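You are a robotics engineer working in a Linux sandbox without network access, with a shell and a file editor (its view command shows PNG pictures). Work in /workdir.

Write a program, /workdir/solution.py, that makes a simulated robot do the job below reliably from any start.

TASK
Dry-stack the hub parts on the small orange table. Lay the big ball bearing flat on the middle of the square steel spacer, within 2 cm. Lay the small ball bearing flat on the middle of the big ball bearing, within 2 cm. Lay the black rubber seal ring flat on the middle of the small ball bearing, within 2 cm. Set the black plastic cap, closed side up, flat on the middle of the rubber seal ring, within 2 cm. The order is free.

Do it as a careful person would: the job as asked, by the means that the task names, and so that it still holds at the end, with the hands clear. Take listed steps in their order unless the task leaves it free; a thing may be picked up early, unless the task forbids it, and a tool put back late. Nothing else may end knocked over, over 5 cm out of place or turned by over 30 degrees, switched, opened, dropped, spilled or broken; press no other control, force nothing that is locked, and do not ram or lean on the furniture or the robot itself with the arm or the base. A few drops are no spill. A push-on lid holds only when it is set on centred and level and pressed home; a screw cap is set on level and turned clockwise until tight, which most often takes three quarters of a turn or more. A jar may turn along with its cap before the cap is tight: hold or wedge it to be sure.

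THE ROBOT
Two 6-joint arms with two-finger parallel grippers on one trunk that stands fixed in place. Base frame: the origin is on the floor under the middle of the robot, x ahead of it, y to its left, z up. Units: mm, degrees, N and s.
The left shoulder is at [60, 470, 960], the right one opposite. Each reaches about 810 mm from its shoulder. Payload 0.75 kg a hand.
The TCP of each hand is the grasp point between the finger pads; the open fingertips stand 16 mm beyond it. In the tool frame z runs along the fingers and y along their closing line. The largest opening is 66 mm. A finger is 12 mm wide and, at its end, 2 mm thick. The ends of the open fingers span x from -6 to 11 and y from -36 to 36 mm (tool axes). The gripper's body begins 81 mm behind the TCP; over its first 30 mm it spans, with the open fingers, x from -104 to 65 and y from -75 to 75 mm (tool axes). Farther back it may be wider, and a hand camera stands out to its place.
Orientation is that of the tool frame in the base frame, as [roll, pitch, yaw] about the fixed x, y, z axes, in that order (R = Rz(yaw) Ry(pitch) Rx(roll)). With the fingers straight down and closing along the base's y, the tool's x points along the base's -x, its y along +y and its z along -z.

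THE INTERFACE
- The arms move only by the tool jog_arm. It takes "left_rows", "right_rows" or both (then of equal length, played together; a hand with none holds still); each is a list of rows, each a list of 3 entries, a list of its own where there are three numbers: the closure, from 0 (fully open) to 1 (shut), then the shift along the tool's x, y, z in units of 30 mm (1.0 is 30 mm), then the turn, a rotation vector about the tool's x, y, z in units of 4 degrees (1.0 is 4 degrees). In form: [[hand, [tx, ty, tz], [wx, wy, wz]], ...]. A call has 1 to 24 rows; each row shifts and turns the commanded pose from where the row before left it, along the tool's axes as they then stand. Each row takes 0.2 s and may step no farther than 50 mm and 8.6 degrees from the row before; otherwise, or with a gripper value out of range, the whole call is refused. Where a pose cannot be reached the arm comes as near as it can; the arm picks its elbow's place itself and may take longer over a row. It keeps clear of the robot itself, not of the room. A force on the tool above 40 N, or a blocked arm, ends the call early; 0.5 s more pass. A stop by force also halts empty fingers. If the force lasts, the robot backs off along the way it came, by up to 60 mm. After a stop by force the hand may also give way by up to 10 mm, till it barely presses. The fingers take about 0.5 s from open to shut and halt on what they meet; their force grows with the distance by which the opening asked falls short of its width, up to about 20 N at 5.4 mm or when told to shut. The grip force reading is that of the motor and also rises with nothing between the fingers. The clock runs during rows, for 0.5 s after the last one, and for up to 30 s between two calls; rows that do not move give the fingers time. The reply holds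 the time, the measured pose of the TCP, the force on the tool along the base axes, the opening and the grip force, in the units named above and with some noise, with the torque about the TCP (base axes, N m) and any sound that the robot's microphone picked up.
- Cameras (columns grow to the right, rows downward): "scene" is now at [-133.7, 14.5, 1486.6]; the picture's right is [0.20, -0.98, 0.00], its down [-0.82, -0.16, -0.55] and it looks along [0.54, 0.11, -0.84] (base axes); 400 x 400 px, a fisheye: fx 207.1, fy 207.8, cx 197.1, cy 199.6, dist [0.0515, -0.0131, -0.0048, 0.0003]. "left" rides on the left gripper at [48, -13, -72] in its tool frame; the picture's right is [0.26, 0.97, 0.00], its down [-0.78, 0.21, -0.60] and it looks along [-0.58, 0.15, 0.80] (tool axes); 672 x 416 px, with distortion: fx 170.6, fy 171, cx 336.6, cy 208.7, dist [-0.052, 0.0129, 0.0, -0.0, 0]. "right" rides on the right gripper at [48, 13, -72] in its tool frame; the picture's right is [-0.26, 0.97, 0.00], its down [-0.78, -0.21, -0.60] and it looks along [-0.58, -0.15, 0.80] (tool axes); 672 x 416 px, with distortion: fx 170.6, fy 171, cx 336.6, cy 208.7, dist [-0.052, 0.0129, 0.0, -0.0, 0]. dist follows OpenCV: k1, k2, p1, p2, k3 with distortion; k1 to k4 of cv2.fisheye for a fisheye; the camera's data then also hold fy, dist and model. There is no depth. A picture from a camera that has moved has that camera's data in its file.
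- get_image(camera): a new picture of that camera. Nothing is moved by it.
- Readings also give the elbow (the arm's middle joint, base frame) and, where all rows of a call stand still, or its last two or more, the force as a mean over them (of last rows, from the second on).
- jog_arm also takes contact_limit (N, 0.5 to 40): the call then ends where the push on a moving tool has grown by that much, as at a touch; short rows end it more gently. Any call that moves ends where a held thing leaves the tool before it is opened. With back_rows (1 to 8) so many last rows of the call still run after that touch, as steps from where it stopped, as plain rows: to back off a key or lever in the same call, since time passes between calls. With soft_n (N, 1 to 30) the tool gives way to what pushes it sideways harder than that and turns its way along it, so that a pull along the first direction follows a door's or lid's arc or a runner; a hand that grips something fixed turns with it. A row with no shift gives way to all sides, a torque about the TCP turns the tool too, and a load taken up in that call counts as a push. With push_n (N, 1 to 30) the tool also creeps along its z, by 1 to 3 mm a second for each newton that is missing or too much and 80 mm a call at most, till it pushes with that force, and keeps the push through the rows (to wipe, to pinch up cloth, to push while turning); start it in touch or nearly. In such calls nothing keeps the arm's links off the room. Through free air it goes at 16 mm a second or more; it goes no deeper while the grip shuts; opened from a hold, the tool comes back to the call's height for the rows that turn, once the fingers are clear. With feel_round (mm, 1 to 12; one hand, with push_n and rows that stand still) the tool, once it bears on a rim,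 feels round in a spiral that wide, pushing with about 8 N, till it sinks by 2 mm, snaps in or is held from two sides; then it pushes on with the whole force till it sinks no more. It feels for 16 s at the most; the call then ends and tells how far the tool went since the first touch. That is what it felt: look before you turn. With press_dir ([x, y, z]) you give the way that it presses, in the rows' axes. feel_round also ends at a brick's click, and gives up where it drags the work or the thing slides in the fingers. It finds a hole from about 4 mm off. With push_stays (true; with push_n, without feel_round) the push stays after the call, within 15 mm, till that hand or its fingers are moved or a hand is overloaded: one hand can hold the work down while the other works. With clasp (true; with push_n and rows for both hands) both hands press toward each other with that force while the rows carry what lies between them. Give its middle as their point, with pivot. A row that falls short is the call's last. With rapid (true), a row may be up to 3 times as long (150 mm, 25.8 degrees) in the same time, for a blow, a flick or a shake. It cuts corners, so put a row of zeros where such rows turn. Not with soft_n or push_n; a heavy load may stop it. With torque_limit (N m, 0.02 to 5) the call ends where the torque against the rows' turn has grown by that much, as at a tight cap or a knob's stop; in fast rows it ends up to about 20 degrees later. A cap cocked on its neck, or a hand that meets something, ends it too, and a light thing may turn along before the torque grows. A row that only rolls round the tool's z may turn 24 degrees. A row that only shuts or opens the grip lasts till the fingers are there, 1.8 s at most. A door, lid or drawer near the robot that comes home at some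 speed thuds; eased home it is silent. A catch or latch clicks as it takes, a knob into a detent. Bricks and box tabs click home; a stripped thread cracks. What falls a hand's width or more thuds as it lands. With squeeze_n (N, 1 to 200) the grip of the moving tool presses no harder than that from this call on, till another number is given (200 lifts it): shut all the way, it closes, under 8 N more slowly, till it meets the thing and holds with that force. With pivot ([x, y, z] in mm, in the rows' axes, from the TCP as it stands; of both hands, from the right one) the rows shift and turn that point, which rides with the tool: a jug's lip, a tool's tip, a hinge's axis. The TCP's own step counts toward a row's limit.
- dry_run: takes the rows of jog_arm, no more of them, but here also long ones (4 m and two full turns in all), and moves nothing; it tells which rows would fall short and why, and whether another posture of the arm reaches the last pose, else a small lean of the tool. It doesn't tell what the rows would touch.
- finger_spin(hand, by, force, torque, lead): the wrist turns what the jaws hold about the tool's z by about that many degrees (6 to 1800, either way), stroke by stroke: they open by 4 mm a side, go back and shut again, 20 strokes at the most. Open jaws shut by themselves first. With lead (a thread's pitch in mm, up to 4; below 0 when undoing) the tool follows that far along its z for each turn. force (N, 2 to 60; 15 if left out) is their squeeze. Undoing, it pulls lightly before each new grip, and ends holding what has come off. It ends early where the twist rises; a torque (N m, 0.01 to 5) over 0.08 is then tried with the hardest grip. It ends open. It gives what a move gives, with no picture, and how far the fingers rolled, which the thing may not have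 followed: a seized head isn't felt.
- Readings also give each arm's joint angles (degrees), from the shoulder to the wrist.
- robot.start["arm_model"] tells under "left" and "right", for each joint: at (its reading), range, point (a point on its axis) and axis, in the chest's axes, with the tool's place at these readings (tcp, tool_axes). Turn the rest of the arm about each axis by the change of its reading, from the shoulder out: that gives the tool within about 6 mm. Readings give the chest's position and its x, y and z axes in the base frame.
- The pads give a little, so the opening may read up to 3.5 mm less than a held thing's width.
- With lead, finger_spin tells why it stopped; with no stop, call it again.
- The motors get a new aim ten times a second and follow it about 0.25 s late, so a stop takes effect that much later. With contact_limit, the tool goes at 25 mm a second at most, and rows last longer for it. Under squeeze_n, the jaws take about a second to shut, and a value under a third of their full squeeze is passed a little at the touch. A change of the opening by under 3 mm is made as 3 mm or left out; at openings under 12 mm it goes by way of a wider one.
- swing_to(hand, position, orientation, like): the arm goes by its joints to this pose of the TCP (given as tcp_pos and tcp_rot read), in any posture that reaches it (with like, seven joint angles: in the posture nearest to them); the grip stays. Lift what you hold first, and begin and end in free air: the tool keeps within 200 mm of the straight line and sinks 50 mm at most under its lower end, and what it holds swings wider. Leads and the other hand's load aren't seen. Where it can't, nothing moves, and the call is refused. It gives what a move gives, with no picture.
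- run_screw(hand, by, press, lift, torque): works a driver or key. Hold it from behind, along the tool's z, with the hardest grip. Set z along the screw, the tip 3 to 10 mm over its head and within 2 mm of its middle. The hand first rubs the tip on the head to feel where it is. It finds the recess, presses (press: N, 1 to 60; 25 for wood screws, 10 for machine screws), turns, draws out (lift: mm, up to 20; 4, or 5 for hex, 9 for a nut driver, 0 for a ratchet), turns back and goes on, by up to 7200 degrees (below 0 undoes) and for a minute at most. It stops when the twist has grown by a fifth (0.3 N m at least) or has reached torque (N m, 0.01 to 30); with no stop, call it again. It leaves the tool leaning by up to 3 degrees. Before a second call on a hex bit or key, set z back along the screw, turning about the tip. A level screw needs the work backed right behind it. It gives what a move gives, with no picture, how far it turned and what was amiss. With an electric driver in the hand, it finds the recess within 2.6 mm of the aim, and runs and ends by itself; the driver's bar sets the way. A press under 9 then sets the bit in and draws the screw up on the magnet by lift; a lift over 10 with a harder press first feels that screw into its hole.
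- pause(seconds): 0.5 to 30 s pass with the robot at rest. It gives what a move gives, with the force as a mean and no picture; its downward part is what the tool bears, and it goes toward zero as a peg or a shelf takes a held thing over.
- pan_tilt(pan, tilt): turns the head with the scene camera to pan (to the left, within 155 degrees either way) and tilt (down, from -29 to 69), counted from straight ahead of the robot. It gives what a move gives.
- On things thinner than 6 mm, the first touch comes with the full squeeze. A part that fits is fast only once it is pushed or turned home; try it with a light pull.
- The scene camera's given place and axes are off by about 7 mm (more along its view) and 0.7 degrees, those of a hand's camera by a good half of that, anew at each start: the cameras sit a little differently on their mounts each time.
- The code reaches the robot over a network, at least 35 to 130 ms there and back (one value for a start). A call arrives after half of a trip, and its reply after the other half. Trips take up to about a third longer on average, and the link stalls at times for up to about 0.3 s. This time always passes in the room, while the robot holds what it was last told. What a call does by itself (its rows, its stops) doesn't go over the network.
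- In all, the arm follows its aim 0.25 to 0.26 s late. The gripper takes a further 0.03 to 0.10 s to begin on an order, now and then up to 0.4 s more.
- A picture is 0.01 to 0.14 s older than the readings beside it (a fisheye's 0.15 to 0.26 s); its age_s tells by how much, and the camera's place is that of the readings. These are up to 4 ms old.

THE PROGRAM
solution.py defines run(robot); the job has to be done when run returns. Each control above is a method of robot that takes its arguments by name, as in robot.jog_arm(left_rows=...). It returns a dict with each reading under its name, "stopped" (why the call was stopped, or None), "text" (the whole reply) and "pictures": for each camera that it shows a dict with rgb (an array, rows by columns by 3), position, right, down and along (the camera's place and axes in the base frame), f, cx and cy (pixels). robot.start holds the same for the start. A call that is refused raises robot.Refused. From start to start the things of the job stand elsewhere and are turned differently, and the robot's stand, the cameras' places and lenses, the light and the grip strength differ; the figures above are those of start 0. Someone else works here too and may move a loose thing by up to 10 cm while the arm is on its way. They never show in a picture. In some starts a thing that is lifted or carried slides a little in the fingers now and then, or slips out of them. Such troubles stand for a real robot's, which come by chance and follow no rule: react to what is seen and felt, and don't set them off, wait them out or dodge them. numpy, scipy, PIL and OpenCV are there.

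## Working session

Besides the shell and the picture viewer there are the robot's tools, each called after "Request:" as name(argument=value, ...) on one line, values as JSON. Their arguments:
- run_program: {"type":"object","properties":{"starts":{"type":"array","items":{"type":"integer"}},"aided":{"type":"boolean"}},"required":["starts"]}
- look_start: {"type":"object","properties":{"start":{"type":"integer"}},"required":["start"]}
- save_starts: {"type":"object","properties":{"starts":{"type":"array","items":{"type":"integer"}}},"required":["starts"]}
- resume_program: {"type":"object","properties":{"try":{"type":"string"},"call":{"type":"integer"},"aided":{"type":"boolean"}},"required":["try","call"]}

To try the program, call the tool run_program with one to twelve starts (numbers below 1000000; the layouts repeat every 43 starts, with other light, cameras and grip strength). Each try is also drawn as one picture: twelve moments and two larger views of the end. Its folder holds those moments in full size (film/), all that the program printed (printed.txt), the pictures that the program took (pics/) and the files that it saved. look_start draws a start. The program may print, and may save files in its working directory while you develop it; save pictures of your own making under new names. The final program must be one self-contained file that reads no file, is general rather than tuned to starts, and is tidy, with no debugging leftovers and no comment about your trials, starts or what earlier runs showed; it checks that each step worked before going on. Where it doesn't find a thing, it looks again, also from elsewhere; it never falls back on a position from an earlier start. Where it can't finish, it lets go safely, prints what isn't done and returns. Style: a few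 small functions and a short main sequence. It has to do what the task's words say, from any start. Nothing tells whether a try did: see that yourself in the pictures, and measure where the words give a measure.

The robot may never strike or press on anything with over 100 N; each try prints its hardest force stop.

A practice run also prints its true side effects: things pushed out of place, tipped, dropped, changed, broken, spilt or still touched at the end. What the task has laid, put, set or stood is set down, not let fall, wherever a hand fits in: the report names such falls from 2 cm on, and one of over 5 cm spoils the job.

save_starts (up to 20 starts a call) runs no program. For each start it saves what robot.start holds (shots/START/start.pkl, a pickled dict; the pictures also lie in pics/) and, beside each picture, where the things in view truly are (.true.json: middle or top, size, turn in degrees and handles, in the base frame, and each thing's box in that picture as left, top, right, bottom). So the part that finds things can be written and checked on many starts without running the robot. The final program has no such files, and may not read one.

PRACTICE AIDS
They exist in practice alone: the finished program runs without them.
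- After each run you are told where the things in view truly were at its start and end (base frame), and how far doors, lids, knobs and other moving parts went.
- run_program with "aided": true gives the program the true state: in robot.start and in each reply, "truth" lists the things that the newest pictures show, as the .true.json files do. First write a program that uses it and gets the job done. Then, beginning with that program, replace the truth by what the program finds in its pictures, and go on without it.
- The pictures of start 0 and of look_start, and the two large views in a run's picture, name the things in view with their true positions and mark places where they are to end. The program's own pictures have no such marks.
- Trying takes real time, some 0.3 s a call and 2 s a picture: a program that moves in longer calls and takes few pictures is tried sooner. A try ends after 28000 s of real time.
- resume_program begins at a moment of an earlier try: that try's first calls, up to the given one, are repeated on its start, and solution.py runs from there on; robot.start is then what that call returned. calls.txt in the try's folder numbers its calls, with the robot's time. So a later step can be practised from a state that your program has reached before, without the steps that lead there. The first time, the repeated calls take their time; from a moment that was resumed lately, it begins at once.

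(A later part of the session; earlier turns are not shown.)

```bash
cd /workdir; ls; cat build.sh; cat src/a_head.py src/b_vis.py
```

```text
a1.py
a2.py
base.py
build.sh
dev.py
dump.py
e1.py
e2.py
e3.py
fr.npy
full.py
kin.py
lay.py
mkset.py
mont.py
old
ov.py
pics
plot.py
rep.py
runs
set.pkl
shots
solution.py
src
start0
surv.py
t1.py
t10.py
t11.py
t12.py
t13.py
t14.py
t15.py
t16.py
t17.py
t18.py
t19.py
t2.py
t20.py
t21.py
t3.py
t4.py
t5.py
t6.py
t7.py
t8.py
t9.py
tips.pkl
v.png
v2.png
vis.py
zoom.py
#!/bin/bash
# usage: build.sh survey_file devpics
cd /workdir
cat src/a_head.py src/b_vis.py src/$1 src/d_arm.py src/e_job.py src/z_dev.py > solution.py
echo "DEVPICS = $2" >> solution.py
cp solution.py dev.py
python3 -c "import dev"
"""Dry-stacks the big bearing, the small bearing, the seal ring and the cap on the spacer.

The head camera maps the table. Each part is then measured by a hand camera against that hand's own
fingertips, taken by its sides and set down on the part below. Units are mm and degrees.
"""
import collections
import functools
import itertools

import cv2
import numpy as np
from scipy.spatial.transform import Rotation

STACK = ("spacer", "big", "small", "seal", "cap")
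TITLE = dict(spacer="spacer", big="big bearing", small="small bearing", seal="seal ring", cap="cap")
RADIUS = dict(spacer=33.0, big=26.0, small=21.0, seal=20.75, cap=19.4)
HEIGHT = dict(spacer=16.0, big=16.0, small=16.0, seal=7.0, cap=16.0)
BORE = dict(spacer=4.2, big=11.8, small=9.3, seal=14.5, cap=0.0)
SHIELD = dict(big=(20.7, 15.9), small=(16.6, 12.9))
SQUEEZE = dict(big=200, small=200, seal=4, cap=8)
TIP_HEIGHT = dict(big=5.0, small=5.0, seal=0.5, cap=5.0)
LEAST_LIKENESS = dict(spacer=0.4, big=0.33, small=0.35, seal=0.25, cap=0.6)
BLACK = ("seal", "cap")
CLUTTER_HEIGHT = 11.0
ATTEMPTS = 16
MOST_TILT = 54
RELAY_COST = 4.0

UP = np.array([0.0, 0.0, 1.0])
TIP = np.array([8.4, 0.0, 16.0])
JOINTS = [0, 1, 3, 4, 5, 6]
SHOULDER, ELBOW, STRETCHED = 1, 2, 50.0
CELL = 2.0
OPENING, WRIST_TO_TCP, ARM_SPAN = 66.0, 200.0, 601.0


class Setback(Exception):
    """A step did not work out and has to be begun anew."""


def turn(vector):
    return Rotation.from_rotvec(vector, degrees=True).as_matrix()


def angles(rotation):
    return Rotation.from_matrix(rotation).as_rotvec(degrees=True)


def lean(heading, tilt):
    """Tool axes with the jaws level and the fingers tilted from straight down toward heading."""
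    return turn(UP * heading) @ turn([0, 180 - tilt, 0])


def bearing(vector):
    return np.degrees(np.arctan2(vector[1], vector[0]))


def level_length(vector):
    return np.hypot(vector[..., 0], vector[..., 1])


def span(half, step):
    return np.arange(-(half // step), half // step + 1) * step


def grid(*axes):
    return np.stack(np.meshgrid(*axes), -1).reshape(-1, len(axes))


def clearance(points, obstacles):
    """The least gap between the points and upright cylinders, given as rows of x, y, top and radius."""
    apart = points[:, None] - obstacles[:, :3]
    return np.maximum(level_length(apart) - obstacles[:, 3], apart[..., 2]).min(initial=np.inf)


# ---------------------------------------------------------------- pictures

class View:
    """A picture with its camera's place, and the shades that steel and black parts show in."""

    def __init__(self, picture, eye=None, axes=None):
        self.data = picture
        self.eye = np.array(picture["position"] if eye is None else eye, float)
        self.axes = np.array([picture[key] for key in ("right", "down", "along")] if axes is None else axes, float)
        red, _, blue = cv2.split(cv2.GaussianBlur(picture["rgb"].astype(np.float32), (0, 0), 0.7))
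        self.shades = dict(steel=blue - 0.5 * red, black=0.4 * blue - red, level=red + 15, seen=np.ones_like(red))

    def pixels(self, points):
        p = (points - self.eye) @ self.axes.T
        xy = p[..., :2] / np.maximum(p[..., 2:], 1.0)
        r = np.linalg.norm(xy, axis=-1, keepdims=True) + 1e-9
        k = self.data["dist"]
        if self.data["model"] == "fisheye":
            xy = xy / r * np.arctan(r) * np.polyval([*k[::-1], 1], np.arctan(r) ** 2)
        else:
            xy = xy * np.polyval([k[4], k[1], k[0], 1], r * r)
        return xy * [self.data["f"], self.data["fy"]] + [self.data["cx"], self.data["cy"]]

    def sample(self, shade, pixels):
        rows = pixels.reshape(-1, pixels.shape[-2], 2).astype(np.float32)
        parts = [cv2.remap(self.shades[shade], rows[i:i + 30000], None, cv2.INTER_LINEAR)
                 for i in range(0, len(rows), 30000)]
        return np.concatenate(parts).reshape(pixels.shape[:-1])

    def contrast(self, shade, inner, outer):
        level = np.maximum(np.maximum(self.sample("level", inner), self.sample("level", outer)), 15)
        seen = self.sample("seen", inner) * self.sample("seen", outer)
        return seen * np.tanh((self.sample(shade, inner) - self.sample(shade, outer)) / (0.2 * level))

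    def hide(self, points):
        """Leaves out what lies behind the body with these corners."""
        cv2.fillConvexPoly(self.shades["seen"], cv2.convexHull(self.pixels(points).round().astype(np.int32)), 0)


def circle(radius, z, inward, count=36):
    a = np.linspace(0, 2 * np.pi, count, endpoint=False)
    radial = np.c_[np.cos(a), np.sin(a), 0 * a]
    return np.stack([radial * radius + z * UP, np.cross(UP, radial), -inward * radial], 1)


def line(a, b, inside, count):
    a, b = np.array(a, float), np.array(b, float)
    return np.array([[a + t * (b - a), (b - a) / np.linalg.norm(b - a), inside] for t in np.linspace(0.1, 0.9, count)])


def placed(edges, rotation, place):
    edges = edges @ rotation.T
    edges[:, 0] += place
    return edges


def outline(name, eye, stacked=False):
    """Rows of (point, tangent, way into the part) on the edges seen from eye, counted from the part's foot."""
    r, h = RADIUS[name], HEIGHT[name]
    if name == "spacer":
        sides = [line([r, -r, z], [r, r, z], [-1, 0, 0], 16) @ turn(UP * a).T for z in (h, 0) for a in (0, 90, 180, 270)]
        seen = sides[:4] + [side for side in sides[4:] if side[0, 2] @ eye < -r - 15]
        return np.concatenate([*seen, circle(BORE[name], h, -1, 16)])
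    if name in SHIELD:
        return np.concatenate([circle(ring, h, (-1) ** i) for i, ring in enumerate((r, *SHIELD[name], BORE[name]))])
    top = circle(r, h, 1, 60)
    foot = circle(RADIUS["seal"], -HEIGHT["seal"], 1, 60) if name == "cap" and stacked else circle(r, 0, 1, 60)
    near = top[:, 2] @ eye < -r
    edges = [top[~near], foot[near]]
    for i in np.flatnonzero(near != np.roll(near, 1)):
        edges.append(line(foot[i, 0], top[i, 0], top[i, 2], int(h / 3)))
    for z in (0, h) if BORE[name] else ():
        rim = circle(BORE[name], z, -1)
        other = eye + (rim[:, 0] - eye) * (h - z - eye[2]) / (z - eye[2])
        edges.append(rim[level_length(other) < BORE[name]])
    return np.concatenate(edges)


def finger_outline():
    edges = []
    for s in (-1, 1):
        a, b = TIP + [0, 33.4 * s, 0], TIP + [-10.4, 33.4 * s, 0]
        edges += [line(a, b, [0, s, 0], 8), line(a, a + [2.4, 7.5 * s, -14], [-1, 0, 0], 12),
                  line(b, b + [-5, 1.35 * s, -14], [1, 0, 0], 12)]
    return np.concatenate(edges)


def shade_of(name):
    return "steel" if name in ("spacer", *SHIELD) else "black"


def normals(view, edges):
    at = view.pixels(edges[:, 0])
    along = view.pixels(edges[:, 0] + 0.1 * edges[:, 1]) - at
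    across = along[:, ::-1] * [1, -1] / (np.linalg.norm(along, axis=1, keepdims=True) + 1e-9)
    inward = ((view.pixels(edges[:, 0] + 0.1 * edges[:, 2]) - at) * across).sum(1)
    return at, across * np.sign(inward)[:, None]


def refine(view, name, model, start, spread):
    """Draws the edges model(x) onto the picture's; gives x and the share of them that match."""
    x, free, shade = np.array(start, float), np.eye(len(start)), shade_of(name)
    for reach in (4, 4, 3, 3, 2, 2, 1.5, 1.5):
        at, across = normals(view, model(x))
        steps = span(reach, 0.125)
        probe = at[:, None] + steps[:, None] * across[:, None]
        inner, outer = probe + 0.7 * across[:, None], probe - 0.7 * across[:, None]
        best = (view.sample(shade, inner) - view.sample(shade, outer)).argmax(1)
        gap = steps[best]
        weight = np.clip(2 * view.contrast(shade, inner, outer)[np.arange(len(best)), best], 0, 1) * (abs(gap) < reach)
        slope = np.array([((view.pixels(model(x + 0.01 * e)[:, 0]) - at) * across).sum(1) * 100 for e in free]).T
        step, prior = 0 * x, 1 / np.square(spread)
        for _ in range(5):
            pull = slope.T * weight / (1 + ((gap - slope @ step) / (0.25 * reach)) ** 2) ** 2
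            step = np.linalg.solve(pull @ slope + free * prior, pull @ gap + (start - x) * prior)
        x += step
    return x, np.sum(weight / (1 + (gap / 0.8) ** 4)) / max(view.sample("seen", at).sum(), 0.5 * len(at))


def fit_part(view, name, guess, reach, depth, slant, stacked=False):
    """How well the part matches near guess, and its foot and tilt there."""
    yaws, fits = np.arange(0, 90, 6) if name == "spacer" else [0], []
    probe = 1.8 * view.data["f"] / np.linalg.norm(view.eye - guess)
    for rise in span(depth, np.clip(0.07 * (view.eye - guess)[2], 2.5, 6)):
        feet, scores = guess + grid(span(reach, 2.5), span(reach, 2.5), [rise]), []
        for yaw in yaws:
            edges = outline(name, (view.eye - guess) @ turn(UP * yaw), stacked)[::2] @ turn(UP * yaw).T
            at, across = view.pixels(feet[:, None] + edges[:, 0]), probe * normals(view, placed(edges, np.eye(3), guess))[1]
            scores.append(view.contrast(shade_of(name), at + across, at - across).mean(1))
        i, j = np.unravel_index(np.argmax(scores), np.shape(scores))
        edges = outline(name, (view.eye - feet[j]) @ turn(UP * yaws[i]), stacked)
        x, match = refine(view, name, lambda x: placed(edges, turn([*x[3:5], 0]) @ turn(UP * x[5]), x[:3]),
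                          [*feet[j], 0, 0, yaws[i]], [20, 20, 6, slant, slant, 20 if name == "spacer" else 0.01])
        fits.append((match, x[:3], np.array([*x[3:5], 0])))
    return max(fits, key=lambda fit: fit[0] - np.linalg.norm(fit[1] - guess) / 500)


def fit_mount(view):
    """Where the open fingertips show that the camera sits; view is in the tool's axes."""
    edges = finger_outline()
    shifts = grid(span(14, 1.5), span(14, 1.5), span(18, 3)) @ view.axes
    moved, across = view.pixels(shifts[:, None] + edges[:, 0]), normals(view, edges)[1]
    start = shifts[view.contrast("black", moved + 2 * across, moved - 2 * across).mean(1).argmax()]
    shift, match = refine(view, "finger", lambda x: placed(edges, np.eye(3), x), start, [20] * 3)
    return view.eye - shift, match
```

```bash
cd /workdir; cat src/c_scene.py
```

```text
# ---------------------------------------------------------------- the map of the table

def disc(diameter):
    return cv2.getStructuringElement(cv2.MORPH_ELLIPSE, (int(diameter / CELL) | 1,) * 2)


def table_inset(rgb):
    """How far each cell lies inside the rectangle of the largest orange patch."""
    red, green, blue = cv2.split(cv2.GaussianBlur(rgb, (0, 0), 2) + 1)
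    orange = (red - blue) / (red + blue) * (green > 0.36 * red) * (green < 0.7 * red) * (red > 20)
    mask = cv2.morphologyEx((orange > 0.78 * np.percentile(orange, 95)).astype(np.uint8), cv2.MORPH_OPEN, disc(30))
    patches = cv2.findContours(mask, cv2.RETR_EXTERNAL, cv2.CHAIN_APPROX_SIMPLE)[0]
    if patches:
        mask = cv2.fillPoly(0 * mask, [max(patches, key=cv2.contourArea)], 1)
        mask = cv2.morphologyEx(cv2.morphologyEx(mask, cv2.MORPH_CLOSE, disc(90)), cv2.MORPH_OPEN, disc(110))
    if not mask.any():
        raise Setback("the table is not in sight")
    corners = cv2.boxPoints(cv2.minAreaRect(cv2.findNonZero(mask))).round().astype(np.int32)
    return cv2.distanceTransform(cv2.fillConvexPoly(0 * mask, corners, 1), cv2.DIST_L2, 5) * CELL


class TopView:
    """A picture redrawn as seen from above a table top at the given height."""

    def __init__(self, view, height, inset=None):
        side = span(400, CELL)
        self.eye, self.places = view.eye, grid(side + 500, side, [height]).reshape(len(side), len(side), 3)
        pixels = view.pixels(self.places).astype(np.float32)
        rgb = cv2.remap(view.data["rgb"].astype(np.float32), pixels, None, cv2.INTER_LINEAR)
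        self.inset = table_inset(rgb) if inset is None else inset
        self.free = (self.inset > 4) & (view.sample("seen", pixels) > 0.9)
        self.middle = self.places[self.inset > 4].mean(0)
        red, _, blue = cv2.split(rgb + 3)
        plain = np.median((blue / red)[self.free])
        self.black = np.clip((0.8 - red / np.median(red[self.free])) / 0.4, 0, 1)
        self.grey = np.clip((blue / red - plain) / (0.75 - plain), 0, 1)

    def radii(self, cells, name, foot, yaw):
        """How far from a part's axis the sight lines to cells pass, at five levels from its foot to its top."""
        shares = (foot[2] + np.linspace(0, HEIGHT[name], 5) - self.eye[2]) / (self.middle[2] - self.eye[2])
        levels = np.array([self.eye + (cells - self.eye) * share - foot for share in shares]) @ turn(UP * yaw)
        return abs(levels[..., :2]).max(-1) if name == "spacer" else level_length(levels)

    def behind(self, name, foot, yaw=0, margin=4):
        return self.radii(self.places, name, foot, yaw).min(0) < RADIUS[name] + margin

    def likeness(self, name, yaw, free):
        """For each cell: how much a part with its foot there stands out from the table around it."""
        def mean(stencil, least):
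            stencil, weight = stencil.astype(np.float32) / max(stencil.sum(), 1), free.astype(np.float32)
            shade = self.black if name in BLACK else self.grey
            return cv2.filter2D(shade * weight, -1, stencil) / np.maximum(cv2.filter2D(weight, -1, stencil), least)

        side, r = span(80, CELL), RADIUS[name]
        radii = self.radii(self.middle + grid(side, side, [0]).reshape(len(side), len(side), 3), name, self.middle, yaw)
        body, bore = radii.min(0), radii.max(0) < BORE[name]
        if name in BLACK:
            score = mean((body < r) & ~bore, 0.6) - 0.7 * mean(bore, 0.3)
        else:
            score = mean((radii[-1] < r) & (radii[-1] > BORE[name]), 0.4)
        return (score - mean((body > r + 1) & (body < r + 9), 0.3)) * (self.inset > 8)

    def find(self, names):
        """Foot and yaw of those parts that show. Each takes up its cells; the bearings are tried in both orders."""
        found = {}
        for group in (["spacer"], ["cap"], ["big", "small"], ["seal"]):
            tries = []
            for order in itertools.permutations([name for name in group if name in names]):
                free, fits, total = self.free.copy(), {}, 0
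                for name in order:
                    yaws = np.arange(0, 90, 7.5) if name == "spacer" else [0]
                    scores = np.array([self.likeness(name, yaw, free) for yaw in yaws])
                    i, row, column = np.unravel_index(scores.argmax(), scores.shape)
                    note('score', name=name, order=order, score=float(scores.max()), foot=self.places[row, column])
                    if scores.max() > LEAST_LIKENESS[name]:
                        fits[name], total = (self.places[row, column].copy(), yaws[i]), total + scores.max()
                        free &= ~self.behind(name, *fits[name])
                tries.append((total, fits, free))
            _, fits, self.free = max(tries, key=lambda entry: entry[0])
            found.update(fits)
        return found

    def clutter(self):
        """Upright cylinders over whatever else lies on the table."""
        shade = cv2.morphologyEx(np.maximum(self.grey, 0.6 * self.black) * self.free, cv2.MORPH_TOPHAT, disc(50))
        other = cv2.morphologyEx((shade > 0.3).astype(np.uint8), cv2.MORPH_OPEN, disc(12))
        patches = cv2.findContours(other, cv2.RETR_LIST, cv2.CHAIN_APPROX_NONE)[0]
        circles = [cv2.minEnclosingCircle(patch) for patch in patches]
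        lean_back = (self.middle - self.eye) / (self.middle - self.eye)[2] * CLUTTER_HEIGHT
        return [[*(self.places[round(row), round(column)] + lean_back), radius * CELL] for (column, row), radius in circles]


def table_height(view, height):
    """The height at which the parts have the sizes that they show."""
    heights = []
    for name, (foot, yaw) in TopView(view, height).find(STACK).items():
        ray = (foot - view.eye) / (foot - view.eye)[2]
        edges = outline(name, (view.eye - foot) @ turn(UP * yaw))[:36 if name in SHIELD else None]
        x, _ = refine(view, name, lambda x: placed(edges, turn(UP * yaw), foot + [*x[:2], 0] + ray * x[2]), [0] * 3, [10, 10, 200])
        heights.append(height + x[2])
    if len(heights) < 3:
        raise Setback("too few of the parts are in sight")
    return np.median(heights)


class Scene:
    """Where the parts' feet are in the head camera's frame, and how many of the parts are stacked."""

    def __init__(self, robot, arms):
        self.robot, self.arms, self.vantages = robot, arms, itertools.cycle([(0, 40), (8, 46), (-8, 46)])
        self.feet, self.yaw, self.built, self.height, self.top = {}, 0, 1, None, None
        self.clutter, self.failures = [], []

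    def seat(self, name):
        """Where this part's foot belongs."""
        base = STACK[STACK.index(name) - 1]
        return (self.feet[base] if base in STACK[:self.built] else self.seat(base)) + UP * HEIGHT[base]

    def lies_on_table(self, name):
        return name not in self.feet or self.feet[name][2] < self.height + 4

    def forget(self, name):
        self.feet.pop(name, None)
        self.built = max(1, min(self.built, STACK.index(name)))

    def views(self):
        """The table as the head sees it, turned two ways, and then as each hand does."""
        for pan, tilt in itertools.islice(self.vantages, 2):
            self.robot.pan_tilt(pan=pan, tilt=tilt)
            view = View(self.robot.get_image(camera="scene")["pictures"]["scene"])
            self.height = self.height or table_height(view, self.arms[0].shoulder[2])
            self.top = TopView(view, self.height)
            yield self.top
        for arm in self.arms:
            yield TopView(arm.overlook(self.feet.get("spacer", self.top.middle)), self.height, self.top.inset)

    def enter_stack(self, top):
        """Enters the spacer with all that is on it, and strikes the stack's cells from the view."""
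        for foot, yaw in top.find(["spacer"]).values():
            if self.built == 1 or level_length(foot - self.feet["spacer"]) > 16:
                self.feet["spacer"], self.yaw = foot, yaw
                for name in STACK[1:self.built]:
                    self.feet[name] = self.seat(name)
        for name in STACK[:self.built + 1] if "spacer" in self.feet else ():
            if name == "spacer" or name not in self.feet or not self.lies_on_table(name):
                top.free &= ~top.behind(name, self.feet[name] if name in self.feet else self.seat(name), self.yaw, 6)

    def survey(self):
        """Looks till the spacer and the next part are known. A part that does not show keeps its place."""
        for top in self.views():
            self.enter_stack(top)
            loose = [name for name in STACK[self.built:] if self.lies_on_table(name)]
            self.feet.update({name: foot for name, (foot, _) in top.find(loose).items()})
            self.clutter = self.top.clutter()
            note('map', feet=dict(self.feet), yaw=self.yaw, height=self.height, clutter=self.clutter, built=self.built)
            if "spacer" in self.feet and STACK[self.built] in self.feet:
                return
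        if "spacer" not in self.feet:
            raise Setback("the spacer is not in sight")

    def obstacles(self, moved, feet=None):
        """Upright cylinders (x, y, top, radius) around all but the moved part, with a margin on the stack."""
        rows = list(self.clutter)
        for name, foot in (feet or self.feet).items():
            margin = 3 * (foot[2] > self.height + 4)
            if name != moved:
                rows.append([*(foot + UP * (HEIGHT[name] + margin)), RADIUS[name] + margin])
        corners = grid([-23, 23], [-23, 23], [HEIGHT["spacer"]]) @ turn(UP * self.yaw).T
        return np.array(rows + [[*(self.feet["spacer"] + corner), 14] for corner in corners])

    def free_spots(self, name):
        spots = self.top.places[::18, ::18][self.top.inset[::18, ::18] > RADIUS[name] + 25]
        return [spot for spot in spots if clearance(spot[None], self.obstacles(None)) > RADIUS[name] + 25]
```

```bash
cd /workdir; cat src/d_arm.py src/z_dev.py
```

```text
# ---------------------------------------------------------------- the arms

def stairs(start, goal):
    """Postures to pass. Near full stretch the shoulder lifts and the elbow bends by turns, as the friction of
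    both at once reads as a large force."""
    while start[ELBOW] < STRETCHED and goal[ELBOW] > start[ELBOW] and goal[SHOULDER] < start[SHOULDER]:
        step = start + (goal - start) * min(1, 4 / (goal[ELBOW] - start[ELBOW]))
        yield np.where(np.arange(6) == SHOULDER, step, start)
        if np.allclose(step, goal):
            break
        yield step
        start = step
    yield goal


class Arm:
    """One arm. Places are in its own readings; offset takes the head camera's map to them."""

    def __init__(self, robot, side):
        self.robot, self.side = robot, side
        model, chest = robot.start["arm_model"][side], np.array(robot.start["chest position"])
        self.zero = np.array(model["at"])[JOINTS]
        self.points, self.axes = np.array(model["point"])[JOINTS] + chest, np.array(model["axis"])[JOINTS]
        self.home = model["tcp"] + chest, turn(angles(np.transpose(model["tool_axes"])))
        self.shoulder = self.points[SHOULDER]
        self.skew, self.offset, self.sighted, self.tied = np.zeros(3), np.zeros(3), False, False
        self.sag, self.closure, self.held, self.origin = 0.25, 0.0, None, None
        self.read(robot.start)
        self.command = self.tcp, self.rotation
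        view = View(robot.start["pictures"][side])
        self.lens = view.axes @ self.rotation
        self.mount, self.mount_match = self.rotation.T @ (view.eye - self.tcp), 0.0

    def forward(self, joints):
        rotation, shift, axes, points = np.eye(3), np.zeros(3), [], []
        for axis, point, step in zip(self.axes, self.points, turn(self.axes * (joints - self.zero)[:, None])):
            axes.append(rotation @ axis)
            points.append(rotation @ point + shift)
            rotation, shift = rotation @ step, shift + rotation @ (point - step @ point)
        tcp = rotation @ self.home[0] + shift
        return tcp, rotation @ self.home[1], np.c_[np.radians(np.cross(axes, tcp - points)), axes].T

    def inverse(self, tcp, rotation, seed=None, trust=0.0):
        seed = np.array([self.axes[0, 2] * bearing(tcp - self.shoulder), 20, 60, 0, 70, 0]) if seed is None else seed
        joints = seed.astype(float)
        for _ in range(40):
            at, axes, slope = self.forward(joints)
            miss = np.r_[tcp - at, angles(rotation @ axes.T)]
            step = np.linalg.solve(slope.T @ slope + (trust + 1e-3) * np.eye(6), slope.T @ miss + trust * (seed - joints))
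            joints += step * 15 / max(abs(step).max(), 15)
            if abs(step).max() < 1e-3:
                break
        return joints

    def read(self, reply):
        self.tcp, self.width = np.array(reply[self.side + "_tcp_pos"]), reply[self.side + "_width"]
        self.rotation = Rotation.from_euler("xyz", reply[self.side + "_tcp_rot"], degrees=True).as_matrix()
        self.joints = self.inverse(self.tcp, self.rotation, np.array(reply[self.side + "_joint angles"])[JOINTS], 2.0)
        if reply["stopped"]:
            self.command = self.tcp, self.rotation
            raise Setback(f"the {self.side} arm was stopped: {reply['stopped']}")

    def radial(self, place):
        return turn(UP * bearing(place - self.shoulder))

    def true_turn(self, tcp):
        """From the tool's axes as read to the axes as they truly stand."""
        return turn(self.radial(tcp) @ self.skew)

    @property
    def tool(self):
        return self.true_turn(self.tcp) @ self.rotation

    def wrist(self, tcp, tool):
        return tcp - self.true_turn(tcp).T @ tool[:, 2] * WRIST_TO_TCP - self.shoulder

    def posture(self, tcp, tool):
        """Joint angles for this pose, drawn in where it is out of reach."""
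        wrist = self.wrist(tcp, tool)
        tcp = tcp + wrist * [1, 1, 0] * min(0, np.sqrt(ARM_SPAN ** 2 - wrist[2] ** 2) / level_length(wrist) - 1)
        return self.inverse(tcp, self.true_turn(tcp).T @ tool)

    def raised(self, joints, height):
        """The posture with the tool that much higher, by the shoulder alone."""
        return joints + np.eye(6)[SHOULDER] * height / self.forward(joints)[2][2, SHOULDER]

    def lag(self, joints, way):
        """How far friction and weight leave each joint from its command after a move that way."""
        way = np.clip(way / 0.08, -1, 1)
        if joints[ELBOW] < STRETCHED and way[SHOULDER] < -0.5:
            way[ELBOW] = -1
        reach = level_length(self.forward(joints)[0] - self.shoulder)
        rising = np.array([-0.12, self.sag, -0.05, -0.1, -0.25, -0.12])
        falling = np.array([0.12, 0.57 + 0.0036 * reach, 1.05, 0.1, 0.4, 0.12])
        return (rising + falling + way * (rising - falling)) / 2

    def rows_to(self, tcp, rotation):
        at, axes = self.command
        spin = angles(axes.T @ rotation)
        count = 1 + int(max(np.linalg.norm(tcp - at) / 45, np.linalg.norm(spin) / 8))
        self.command = tcp, rotation
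        return [[self.closure, list((axes @ turn(spin * i / count)).T @ (tcp - at) / count / 30), list(spin / count / 4)]
                for i in range(count)]

    def play(self, rows, **options):
        for i in range(0, len(rows), 24):
            self.read(self.robot.jog_arm(**{self.side + "_rows": rows[i:i + 24]}, **options))

    def move(self, *targets, pace=25, learn=True):
        """Goes through these postures, commanding each joint ahead by its lag."""
        rows, start = [], self.joints
        for target in targets:
            for goal in stairs(start, target):
                way = goal - start
                rows += self.rows_to(*self.forward(start - self.lag(start, np.clip(way, -0.06, 0.06)))[:2])
                count = 1 + int(np.linalg.norm(self.forward(goal)[0] - self.forward(start)[0]) / pace)
                for joints in np.linspace(start, goal, count + 1)[1:]:
                    rows += self.rows_to(*self.forward(joints - self.lag(joints, way))[:2])
                start = goal
        self.play(rows + self.rows_to(*self.command))
        if learn and way[SHOULDER] > 0.3:
            self.sag = np.clip(self.sag + 0.6 * (self.joints - goal)[SHOULDER], -0.25, 0.75)

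    def rise(self, height, pace=25):
        self.move(self.raised(self.joints, height), pace=pace, learn=False)

    def settle(self):
        """Takes the push off all joints without moving them."""
        self.move(self.joints)

    def swing(self, joints):
        """Goes to a posture through free air; the command is exactly known afterwards."""
        tcp, rotation, _ = self.forward(joints - self.lag(joints, joints - self.joints))
        reply = self.robot.swing_to(hand=self.side, position=list(tcp), like=list(np.insert(joints, 2, 0)),
                                    orientation=list(Rotation.from_matrix(rotation).as_euler("xyz", degrees=True)))
        self.command = tcp, rotation
        self.read(reply)

    def jaws(self, opening, squeeze=200):
        self.closure = float(np.clip(1 - opening / OPENING, 0, 1))
        self.play(self.rows_to(*self.command) * 2, squeeze_n=squeeze)

    def park(self):
        """Goes up and out of the head camera's sight of the table."""
        rest = self.shoulder * [1, 0.9, 1] + [240, 0, 240]
        if self.joints[ELBOW] < STRETCHED:
            self.move(self.joints + (STRETCHED - self.joints[ELBOW]) * np.array([0, -0.9, 1, 0, 0, 0]), pace=40)
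        if np.linalg.norm(self.tcp - rest) > 50:
            self.swing(self.inverse(rest, lean(0, 0)))

    def follow_held(self, picture):
        """Notes how far the held part has slid in the fingers."""
        name, foot, axes = self.held
        match, slide, _ = fit_part(View(picture, axes.T @ (self.mount - foot), self.lens @ axes), name, np.zeros(3), 8, 6, 4)
        slide = axes @ slide
        note('slide', self, match=match, slide=slide)
        if match > 0.6 and abs(slide[1]) < 1.5 and np.linalg.norm(slide) > 2:
            self.held = name, foot + slide * [1, 0, 1], axes

    def look(self):
        picture = self.robot.get_image(camera=self.side)["pictures"][self.side]
        if self.closure == 0 and self.mount_match < 0.9:
            mount, match = fit_mount(View(picture, self.mount, self.lens))
            if match > max(self.mount_match, 0.6):
                self.mount, self.mount_match = mount, match
        view = View(picture, self.tcp + self.tool @ self.mount, self.lens @ self.tool.T)
        if self.held:
            self.follow_held(picture)
            name, foot, axes = self.held
            rims = np.concatenate([circle(RADIUS[name] + 1.5, z, 1)[:, 0] for z in (-1, HEIGHT[name] + 1)])
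            view.hide(self.tcp + (foot + rims @ axes.T) @ self.tool.T)
        return view

    def face(self, place, heading, tilt, distance):
        """Swings to where the camera has this place of the map in clear view beside the fingers."""
        tool = lean(heading, tilt)
        self.swing(self.posture(place + self.offset - tool @ [35, 0, distance], tool))
        self.play(self.rows_to(*self.command))

    def overlook(self, place):
        """A view from high over this place, in the map's frame and without the fingers."""
        self.face(place, bearing(place - self.shoulder), 40, 240)
        view = self.look()
        tips = view.pixels(self.tcp + (TIP + grid([0], [-36, 36], [0])) @ self.tool.T)
        view.shades["seen"][int(tips[:, 1].min()) - 8:] = 0
        view.eye -= self.offset
        self.park()
        return view




# ---- development wrapper
import pickle, traceback
np.set_printoptions(precision=1, suppress=True, linewidth=200)
LOG = []
def named(r):
    th = {}
    for t in r.get('truth', []):
        n = t['name']
        if n == 'ball bearing': n = 'big' if t['size'][0] > 47 else 'small'
        th[{'drilled spacer': 'spacer', 'oil seal': 'seal', 'gear oil can cap': 'cap', 'm-twelve nut': 'nut'}.get(n, n)] = t
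    return th
class Spy:
    def __init__(s, robot):
        s.r = robot; s.start = robot.start; s.Refused = robot.Refused; s.n = 0
        LOG.append(('call', 'start', {}, dict(robot.start), 0))
    def __getattr__(s, k):
        def f(**kw):
            r = getattr(s.r, k)(**kw); s.n += 1
            LOG.append(('call', k, kw, dict(r), s.n)); return r
        return f
def note(tag, arm=None, pic=False, **kw):
    st = {}
    if arm is not None:
        if pic and DEVPICS: arm.robot.get_image(camera=arm.side)
        st = dict(side=arm.side, tcp=arm.tcp.copy(), tool=arm.tool, mount=arm.mount.copy(), lens=arm.lens, held=arm.held, joints=arm.joints.copy(), skew=arm.skew.copy(), sag=arm.sag, offset=arm.offset.copy(), mount_match=arm.mount_match)
    if tag != 'score': LOG.append(('note', tag, {k: (v.copy() if hasattr(v, 'copy') else v) for k, v in kw.items()}, st, 0))
_run = run
def run(robot):
    try:
        _run(Spy(robot))
    except Exception as e:
        LOG.append(('note', 'crash', dict(tb=traceback.format_exc()), {}, 0)); print('CRASH', repr(e))
    pickle.dump(LOG, open('log.pkl', 'wb'))
```

```bash
cd /workdir; cat src/e_job.py
```

```text
# ---------------------------------------------------------------- planning

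Plan = collections.namedtuple("Plan", "cost arm name goal heading tilt")


def opening_for(name):
    return min(2 * RADIUS[name] + 16, OPENING)


def grasp_pose(name, foot, heading, tilt):
    """TCP and tool axes at which the fingertips stand on both sides of the part."""
    tool = lean(heading, tilt)
    tip = foot + turn(UP * heading) @ [0.15 * (tilt - 40), 0, TIP_HEIGHT[name]]
    return tip - tool @ TIP, tool


@functools.lru_cache
def hand_corners(opening):
    back, half = np.array([0, 6, 12, 20, 30, 45, 58]), opening / 2
    fingers = [np.c_[x, s * y, TIP[2] - back] for s in (-1, 1) for y in (half + 0 * back, half + 3 + 0.5 * back)
               for x in (TIP[0] + np.maximum(0.17 * back, 0.8 * back - 27), -2 - 0.36 * back)]
    return np.concatenate([*fingers, grid([56], span(26, 13), [-66]), grid([67], span(26, 13), [-82]),
                           grid([30], span(75, 25), [-81])])


def pose_cost(arm, name, foot, heading, tilt, obstacles):
    """Grows as the arm nears full stretch and as the hand nears other things."""
    tcp, tool = grasp_pose(name, foot, heading, tilt)
    spare = ARM_SPAN - np.linalg.norm(arm.wrist(tcp + arm.offset, tool))
    if spare < (0 if arm.sighted else -25):
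        return np.inf
    gap = clearance(tcp + hand_corners(opening_for(name)) @ tool.T, obstacles)
    return max(0, 30 - spare) ** 2 / 100 + max(0, 12 - gap) ** 2 / 10 if gap > -6 else np.inf


def plan_landing(scene, arm, name, goal, tilt, obstacles):
    """Cost and tilt for setting down a part that was taken at tilt; it leans more only where the reach is short."""
    others, heading = obstacles[level_length(obstacles[:, :2] - goal[:2]) > 40], bearing(goal - arm.shoulder)
    extras = [extra for extra in range(0, 15, 2) if tilt + extra <= MOST_TILT + 0.6 * (goal[2] - scene.height)]
    return min((pose_cost(arm, name, goal, heading, tilt + extra, others) + extra / 4 + extra ** 2 / 50, tilt + extra)
               for extra in extras)


def plan_move(scene, arms, name, foot, goal, obstacles):
    """The cheapest way for one of the arms to take the part from foot to goal. Ways that failed cost more."""
    best = Plan(np.inf, arms[0], name, goal, 0, 0)
    for arm, tilt in itertools.product(arms, range(28, MOST_TILT + 1, 2)):
        base_cost = tilt / 10 + plan_landing(scene, arm, name, goal, tilt, obstacles)[0]
        for swerve in sorted(span(60, 7.5), key=abs):
            heading, cost = bearing(foot - arm.shoulder) + swerve, base_cost + abs(swerve) / 15
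            cost += sum(2 for plan in scene.failures if plan[1:3] == (arm, name) and abs(plan.heading - heading) < 20)
            if cost < best.cost:
                cost += pose_cost(arm, name, foot, heading, tilt, obstacles)
                best = Plan(cost, arm, name, goal, heading, tilt) if cost < best.cost else best
    return best


def plan_relay(scene, name, goal, now, then):
    """The first leg of the cheapest way by a free spot on the table, with the cost of both legs."""
    spots = scene.free_spots(name)
    second = sorted((plan_move(scene, scene.arms, name, spot, goal, then).cost, i) for i, spot in enumerate(spots))
    best = Plan(np.inf, None, name, None, 0, 0)
    for cost, i in second:
        if cost + RELAY_COST + 3 < best.cost:
            first = plan_move(scene, scene.arms, name, scene.feet[name], spots[i], now)
            best = min(best, first._replace(cost=first.cost + cost + RELAY_COST), key=lambda plan: plan.cost)
    return best


def next_move(scene):
    """Stacks the next part, unless it or a later one is better moved aside before the stack grows."""
    feet, plans = dict(scene.feet), []
    for name in STACK[scene.built:]:
        seat = scene.seat(name)
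        if name in feet:
            now, then = scene.obstacles(name), scene.obstacles(name, feet)
            plans.append(plan_move(scene, scene.arms, name, feet[name], seat, then))
            if plans[-1].cost > RELAY_COST + 7:
                relay = plan_relay(scene, name, seat, now, then)
                later = plan_relay(scene, name, seat, then, then).cost - 1 if len(plans) > 1 else np.inf
                if relay.cost < min(plans[-1].cost, later):
                    return relay
        feet[name] = seat
    if plans[0].cost == np.inf:
        raise Setback(f"no arm can get at the {TITLE[plans[0].name]}")
    return plans[0]


# ---------------------------------------------------------------- taking and setting down

def measure(arm, scene, name, guess, reach=12, depth=6):
    """Finds the part's foot near guess. As the part lies flat, its seeming tilt corrects the arm's skew."""
    stacked = guess[2] - arm.offset[2] > scene.height + 45
    match, foot, tilt = fit_part(arm.look(), name, guess, reach, depth, 1.5 if arm.sighted else 6, stacked)
    note('measure', arm, name=name, guess=guess, foot=foot, tilt=tilt, match=match)
    if match < 0.45:
        scene.forget(name)
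        raise Setback(f"the {TITLE[name]} is not where it was")
    if name == "spacer":
        return foot
    tilt = tilt * (1.0 if not arm.sighted else 0.3 if name == "cap" else 0.7)
    arm.skew -= arm.radial(arm.tcp).T @ tilt
    arm.sighted = True
    return arm.tcp + turn(-tilt) @ (foot - arm.tcp)


def aim(arm, scene, name, pose_at, height):
    """Hovers till a shoulder move alone leads to pose_at(the named part's foot), and gives that posture."""
    for _ in range(5):
        foot = scene.feet[name] + arm.offset
        arm.move(arm.raised(arm.posture(*pose_at(foot)), height))
        foot = measure(arm, scene, name, foot, 20)
        arm.offset, goal = foot - scene.feet[name], arm.posture(*pose_at(foot))
        below = np.where(np.arange(6) == SHOULDER, goal, arm.joints)
        miss = level_length(arm.forward(below)[0] - arm.forward(goal)[0])
        note('aim', arm, miss=miss)
        if miss < 2:
            break
    if miss > 6:
        raise Setback(f"the {arm.side} hand does not come to rest over the {TITLE[name]}")
    return goal


def lower_to_touch(arm, goal, above=4):
    """Goes down past goal in small steps till the tool stops following."""
    arm.move(arm.raised(goal, above), pace=12)
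    for depth in range(4 - above, 25, 4):
        before = arm.tcp[2]
        arm.move(arm.raised(goal, -depth), learn=False)
        note('lower', arm, depth=depth, dz=arm.tcp[2] - arm.forward(goal)[0][2])
        if depth > 4 - above and before - arm.tcp[2] < 1.5:
            return arm.settle()
    raise Setback("nothing bears the hand where it should")


def approach(scene, plan):
    """Brings the hand high over the part, ties the map to the arm's readings there and plans anew."""
    arm, name = plan.arm, plan.name
    guess = scene.feet[name] + arm.offset
    arm.face(scene.feet[name], plan.heading, min(plan.tilt, 46), 125)
    foot = measure(arm, scene, name, guess, *((40, 12) if arm.tied else (55, 30)))
    if arm.tied and level_length(foot - guess) > 25:
        raise Setback(f"the {TITLE[name]} has been moved")
    arm.offset, arm.tied = foot - scene.feet[name], True
    plan = plan_move(scene, [arm], name, scene.feet[name], plan.goal, scene.obstacles(name))
    note('plan', arm, cost=plan.cost, heading=plan.heading, tilt=plan.tilt, offset=arm.offset, skew=arm.skew)
    if plan.cost == np.inf:
        raise Setback(f"the {arm.side} arm cannot move the {TITLE[name]}")
    arm.move(arm.raised(arm.posture(*grasp_pose(name, foot, plan.heading, plan.tilt)), 75))
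    return plan


def take(scene, plan):
    arm, name = plan.arm, plan.name
    arm.jaws(opening_for(name))
    posture = aim(arm, scene, name, lambda foot: grasp_pose(name, foot, plan.heading, plan.tilt), 42)
    if name == "seal" and scene.lies_on_table(name):
        lower_to_touch(arm, posture)
    else:
        arm.move(arm.raised(posture, 5), pace=12)
        arm.move(posture)
        arm.settle()
    note('down', arm, err=arm.radial(arm.tcp).T @ (arm.tcp - arm.forward(posture)[0]))
    arm.held = name, arm.tool.T @ (scene.feet[name] + arm.offset - arm.tcp) * [1, 0, 1], arm.tool.T
    arm.origin = arm.joints
    scene.forget(name)
    arm.jaws(0, SQUEEZE[name])
    note('grip', arm, width=arm.width, pic=True)
    check_grip(arm)
    arm.rise(30, pace=12)
    check_grip(arm)
    note('lifted', arm, width=arm.width, pic=True)


def check_grip(arm):
    if not -9 < arm.width - 2 * RADIUS[arm.held[0]] < 3:
        raise Setback(f"the fingers do not hold the {TITLE[arm.held[0]]}")


def held_posture(arm, foot, tilt):
    tool = lean(bearing(foot - arm.shoulder), tilt)
    return foot - tool @ arm.held[1], tool


def carry(arm, scene, posture, height):
    """Lifts the held part clear of all that stands on the table and takes it to hover over the posture."""
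    clear = scene.obstacles(None)[:, 2].max() + arm.offset[2] + 22 - (arm.tool @ arm.held[1])[2]
    arm.move(arm.raised(arm.joints, max(0, clear - arm.tcp[2])), arm.raised(posture, max(height, clear - arm.forward(posture)[0][2])))


def let_go(arm):
    arm.held = None
    arm.jaws(OPENING)
    arm.rise(50, pace=15)


def put_aside(scene, plan):
    arm = plan.arm
    tilt = plan_landing(scene, arm, plan.name, plan.goal, plan.tilt, scene.obstacles(None))[1]
    posture = arm.posture(*held_posture(arm, plan.goal + arm.offset, tilt))
    carry(arm, scene, posture, 30)
    check_grip(arm)
    lower_to_touch(arm, posture, 12)
    let_go(arm)
    scene.feet[plan.name] = measure(arm, scene, plan.name, plan.goal + arm.offset, 20) - arm.offset
    scene.feet[plan.name][2] = scene.height


def put_on_stack(scene, plan):
    arm, base = plan.arm, STACK[scene.built - 1]
    height, tilt = 55 if base == "spacer" else 42, plan_landing(scene, arm, plan.name, plan.goal, plan.tilt, scene.obstacles(None))[1]
    carry(arm, scene, arm.posture(*held_posture(arm, plan.goal + arm.offset, tilt)), height)
    check_grip(arm)
    arm.offset = measure(arm, scene, base, scene.feet[base] + arm.offset, 40, 12) - scene.feet[base]
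    tilt = plan_landing(scene, arm, plan.name, plan.goal, plan.tilt, scene.obstacles(None))[1]
    posture = aim(arm, scene, base, lambda foot: held_posture(arm, foot + UP * HEIGHT[base], tilt), height)
    lower_to_touch(arm, posture)
    note('set', arm, err=arm.radial(arm.tcp).T @ (arm.tcp - arm.forward(posture)[0]), width=arm.width, tilt=tilt, pic=True)
    let_go(arm)
    check_seat(arm, scene)


def check_seat(arm, scene):
    """Counts the next part as stacked if the hand sees it on the middle of the one below."""
    name = STACK[scene.built]
    seat = scene.seat(name)
    off = measure(arm, scene, name, seat + arm.offset, 22, 0) - arm.offset - seat
    note('placed', arm, name=name, off=arm.radial(arm.tcp).T @ off)
    if abs(off[2]) > 9:
        raise Setback(f"the {TITLE[name]} does not lie on the stack")
    scene.feet[name] = seat + off * [1, 1, 0]
    if level_length(off) > 15:
        raise Setback(f"the {TITLE[name]} lies off the middle")
    scene.built += 1


def search_stack(arm, scene):
    """Looks on the stack for a part that is nowhere on the table."""
    seat = scene.seat(STACK[scene.built])
    arm.face(seat, bearing(seat - arm.shoulder), 46, 90)
    check_seat(arm, scene)


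def withdraw(arm, scene):
    """Sets what the hand still holds back where it came from, lets go and parks. A stop only restarts this."""
    for _ in range(4):
        try:
            if arm.held and arm.width > 25:
                arm.swing(arm.raised(arm.joints, 5))
                carry(arm, scene, arm.origin, 25)
                lower_to_touch(arm, arm.origin, 8)
                let_go(arm)
            elif arm.closure:
                let_go(arm)
            return arm.park()
        except (Setback, arm.robot.Refused) as setback:
            print(setback)


def run(robot):
    arms = [Arm(robot, side) for side in ("left", "right")]
    scene = Scene(robot, arms)
    for arm in arms:
        withdraw(arm, scene)
        arm.look()
    for _ in range(ATTEMPTS):
        plan = None
        try:
            scene.survey()
            if STACK[scene.built] in scene.feet:
                plan = next_move(scene)
                arm = plan.arm
                note('choose', arm, name=plan.name, cost=plan.cost, goal=plan.goal)
                plan = approach(scene, plan)
                take(scene, plan)
                (put_on_stack if plan.goal[2] > scene.height else put_aside)(scene, plan)
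            else:
                search_stack(arm, scene)
            arm.rise(40)
        except (Setback, robot.Refused) as setback:
            note('setback', arm, why=str(setback), width=arm.width, pic=True)
            print(setback)
            scene.failures += [plan] if plan else []
            arm.tied = False
        withdraw(arm, scene)
        if scene.built == len(STACK):
            return print("All parts are stacked.")
    print("Not stacked:", ", ".join(TITLE[name] for name in STACK[scene.built:]))
```

```bash
cd /workdir; cat t17.py; cat rep.py | head -80; ls runs; ls runs/010* | head -20
```

```text
import pickle,sys,time
N=[]
def note(tag,**kw): N.append(kw)
exec(open('src/a_head.py').read()+open('src/b_vis.py').read()+open('src/c_scene.py').read())
np.set_printoptions(precision=0,suppress=True,linewidth=200)
S=pickle.load(open('set.pkl','rb'));Z=[];H=[];F=[]
for n,p,th in S:
    if '.' in n and not n.endswith('.0'): continue
    v=View(p)
    try: h=table_height(v,960.)
    except Setback as e: print(n,e);continue
    H.append(h);N.clear();T=TopView(v,h);free=T.free.copy();f=T.find(STACK)
    E={k:f[k][0][:2]-th[k]['centre'][:2] for k in STACK if k in th and k in f};m=np.median(list(E.values()),0)
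    bad=[k for k in E if np.linalg.norm(E[k]-m)>14]+[k for k in STACK if k not in f]
    sc={k:max([x['score'] for x in N if x['name']==k and k in f and np.linalg.norm(x['foot']-f[k][0])<5],default=np.nan) for k in STACK}
    cl=T.clutter()
    # best false scores: the true part's cells masked, with only the earlier groups masked too
    fs=[]
    if not bad:
        order=['spacer','cap','big','small','seal']
        for k in STACK:
            fr=free.copy()
            for j in order[:order.index(k)+1]+(['small'] if k=='big' else []): fr&=~T.behind(j,*f[j])
            fs.append(max(T.likeness(k,y,fr).max() for y in ((0,30,60) if k=='spacer' else (0,))))
        t={ (a,b):T.likeness(a,0,free)[np.linalg.norm((T.places-f[b][0]),axis=-1)<12].max() for a in('big','small') for b in('big','small')}
        mar=t['big','big']+t['small','small']-t['big','small']-t['small','big']
        if n[0]!='s': F.append(fs)
        Z.append([*sc.values(),mar])
    import lay;t0=lay.truth(int(n.split('_')[-1].split('.')[0].replace('start','').replace('s','')));nut=np.array(t0['nut']['centre'][:2]) if 'nut' in t0 else 0;sz=np.array(sorted(cv2.minAreaRect(cv2.findNonZero((T.inset>0).astype('uint8')))[1]))*2*(v.eye[2]-985)/(v.eye[2]-h)
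    if n[0]!='s' or len(sys.argv)>1: print(n,f'h{h:.0f}',sz,m,f'rel{max(np.linalg.norm(E[k]-m) for k in E):.0f}',bad,'clutter',[(np.round(np.array(c[:2])-m-nut).tolist(),round(c[3])) for c in cl][:3])
np.set_printoptions(precision=2);print(np.nanpercentile(Z,[0,5,50],0),len(Z));print('false',np.percentile(F,[50,100],0));print(np.percentile(H,[0,5,50,95,100]))
import pickle,sys,glob,numpy as np
from dev import named,Rotation
np.set_printoptions(precision=1,suppress=True,linewidth=220)
def load(d): return pickle.load(open(d+'/log.pkl','rb'))
def show(d,lo=0,hi=1e9,skip=('lower','slide','aim','down','lifted')):
    th={};clock=0;n=0
    print('=====',d)
    for kind,tag,kw,r,k in load(d):
        if kind=='call':
            n=k;clock=r.get('clock',clock)
            new=named(r)
            if lo<=n<=hi:
                for a,t in new.items():
                    if a in th and a in('spacer','big','small','seal','cap','nut') and np.linalg.norm(np.array(t['centre'])-th[a]['centre'])>2.9 and '-t' in sys.argv: print(f'      truth {a} {t["centre"]} tilt {t.get("tilt")}')
                if r.get('stopped') or 'sound' in r: print('   STOP',k,tag,r.get('stopped'),r.get('sound'))
            th.update(new)
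        elif (tag not in skip or '-a' in sys.argv) and lo<=n<=hi:
            if tag=='map': print(n,'map',f"h{kw['height']:.0f} b{kw['built']}",' '.join(f'{a[:3]}{v.round().astype(int)}' for a,v in kw['feet'].items()),'cl',[np.round(c).astype(int).tolist() for c in kw['clutter']]);continue
            print(n,f'{clock:.0f}s',tag,r.get('side','-')[0],' '.join(f'{a}={v:.2f}' if isinstance(v,float) else f'{a}={v}' for a,v in kw.items()))
if __name__=='__main__':
    a=[x for x in sys.argv[1:] if x[0]!='-']
    for d in sorted(glob.glob('runs/'+a[0])): show(d,*map(int,a[1:]))
004_start1
005_start1
006_start0
006_start13
006_start15
006_start18
006_start2
006_start7
007_start0
007_start2
008_start11
008_start13
008_start15
008_start18
008_start21
008_start3
008_start31
008_start33
008_start36
008_start42
008_start5
008_start7
009_start50
009_start56
009_start57
009_start58
009_start64
009_start69
009_start79
009_start85
010_start56
010_start68
010_start69
010_start71
010_start76
010_start79
010_start81
010_start85
011_start69
011_start71
011_start81
runs/010_start56:
calls.txt
film
film.png
log.pkl
pics
printed.txt
solution.py

runs/010_start68:
calls.txt
film
film.png
log.pkl
pics
printed.txt
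solution.py

runs/010_start69:
calls.txt
```

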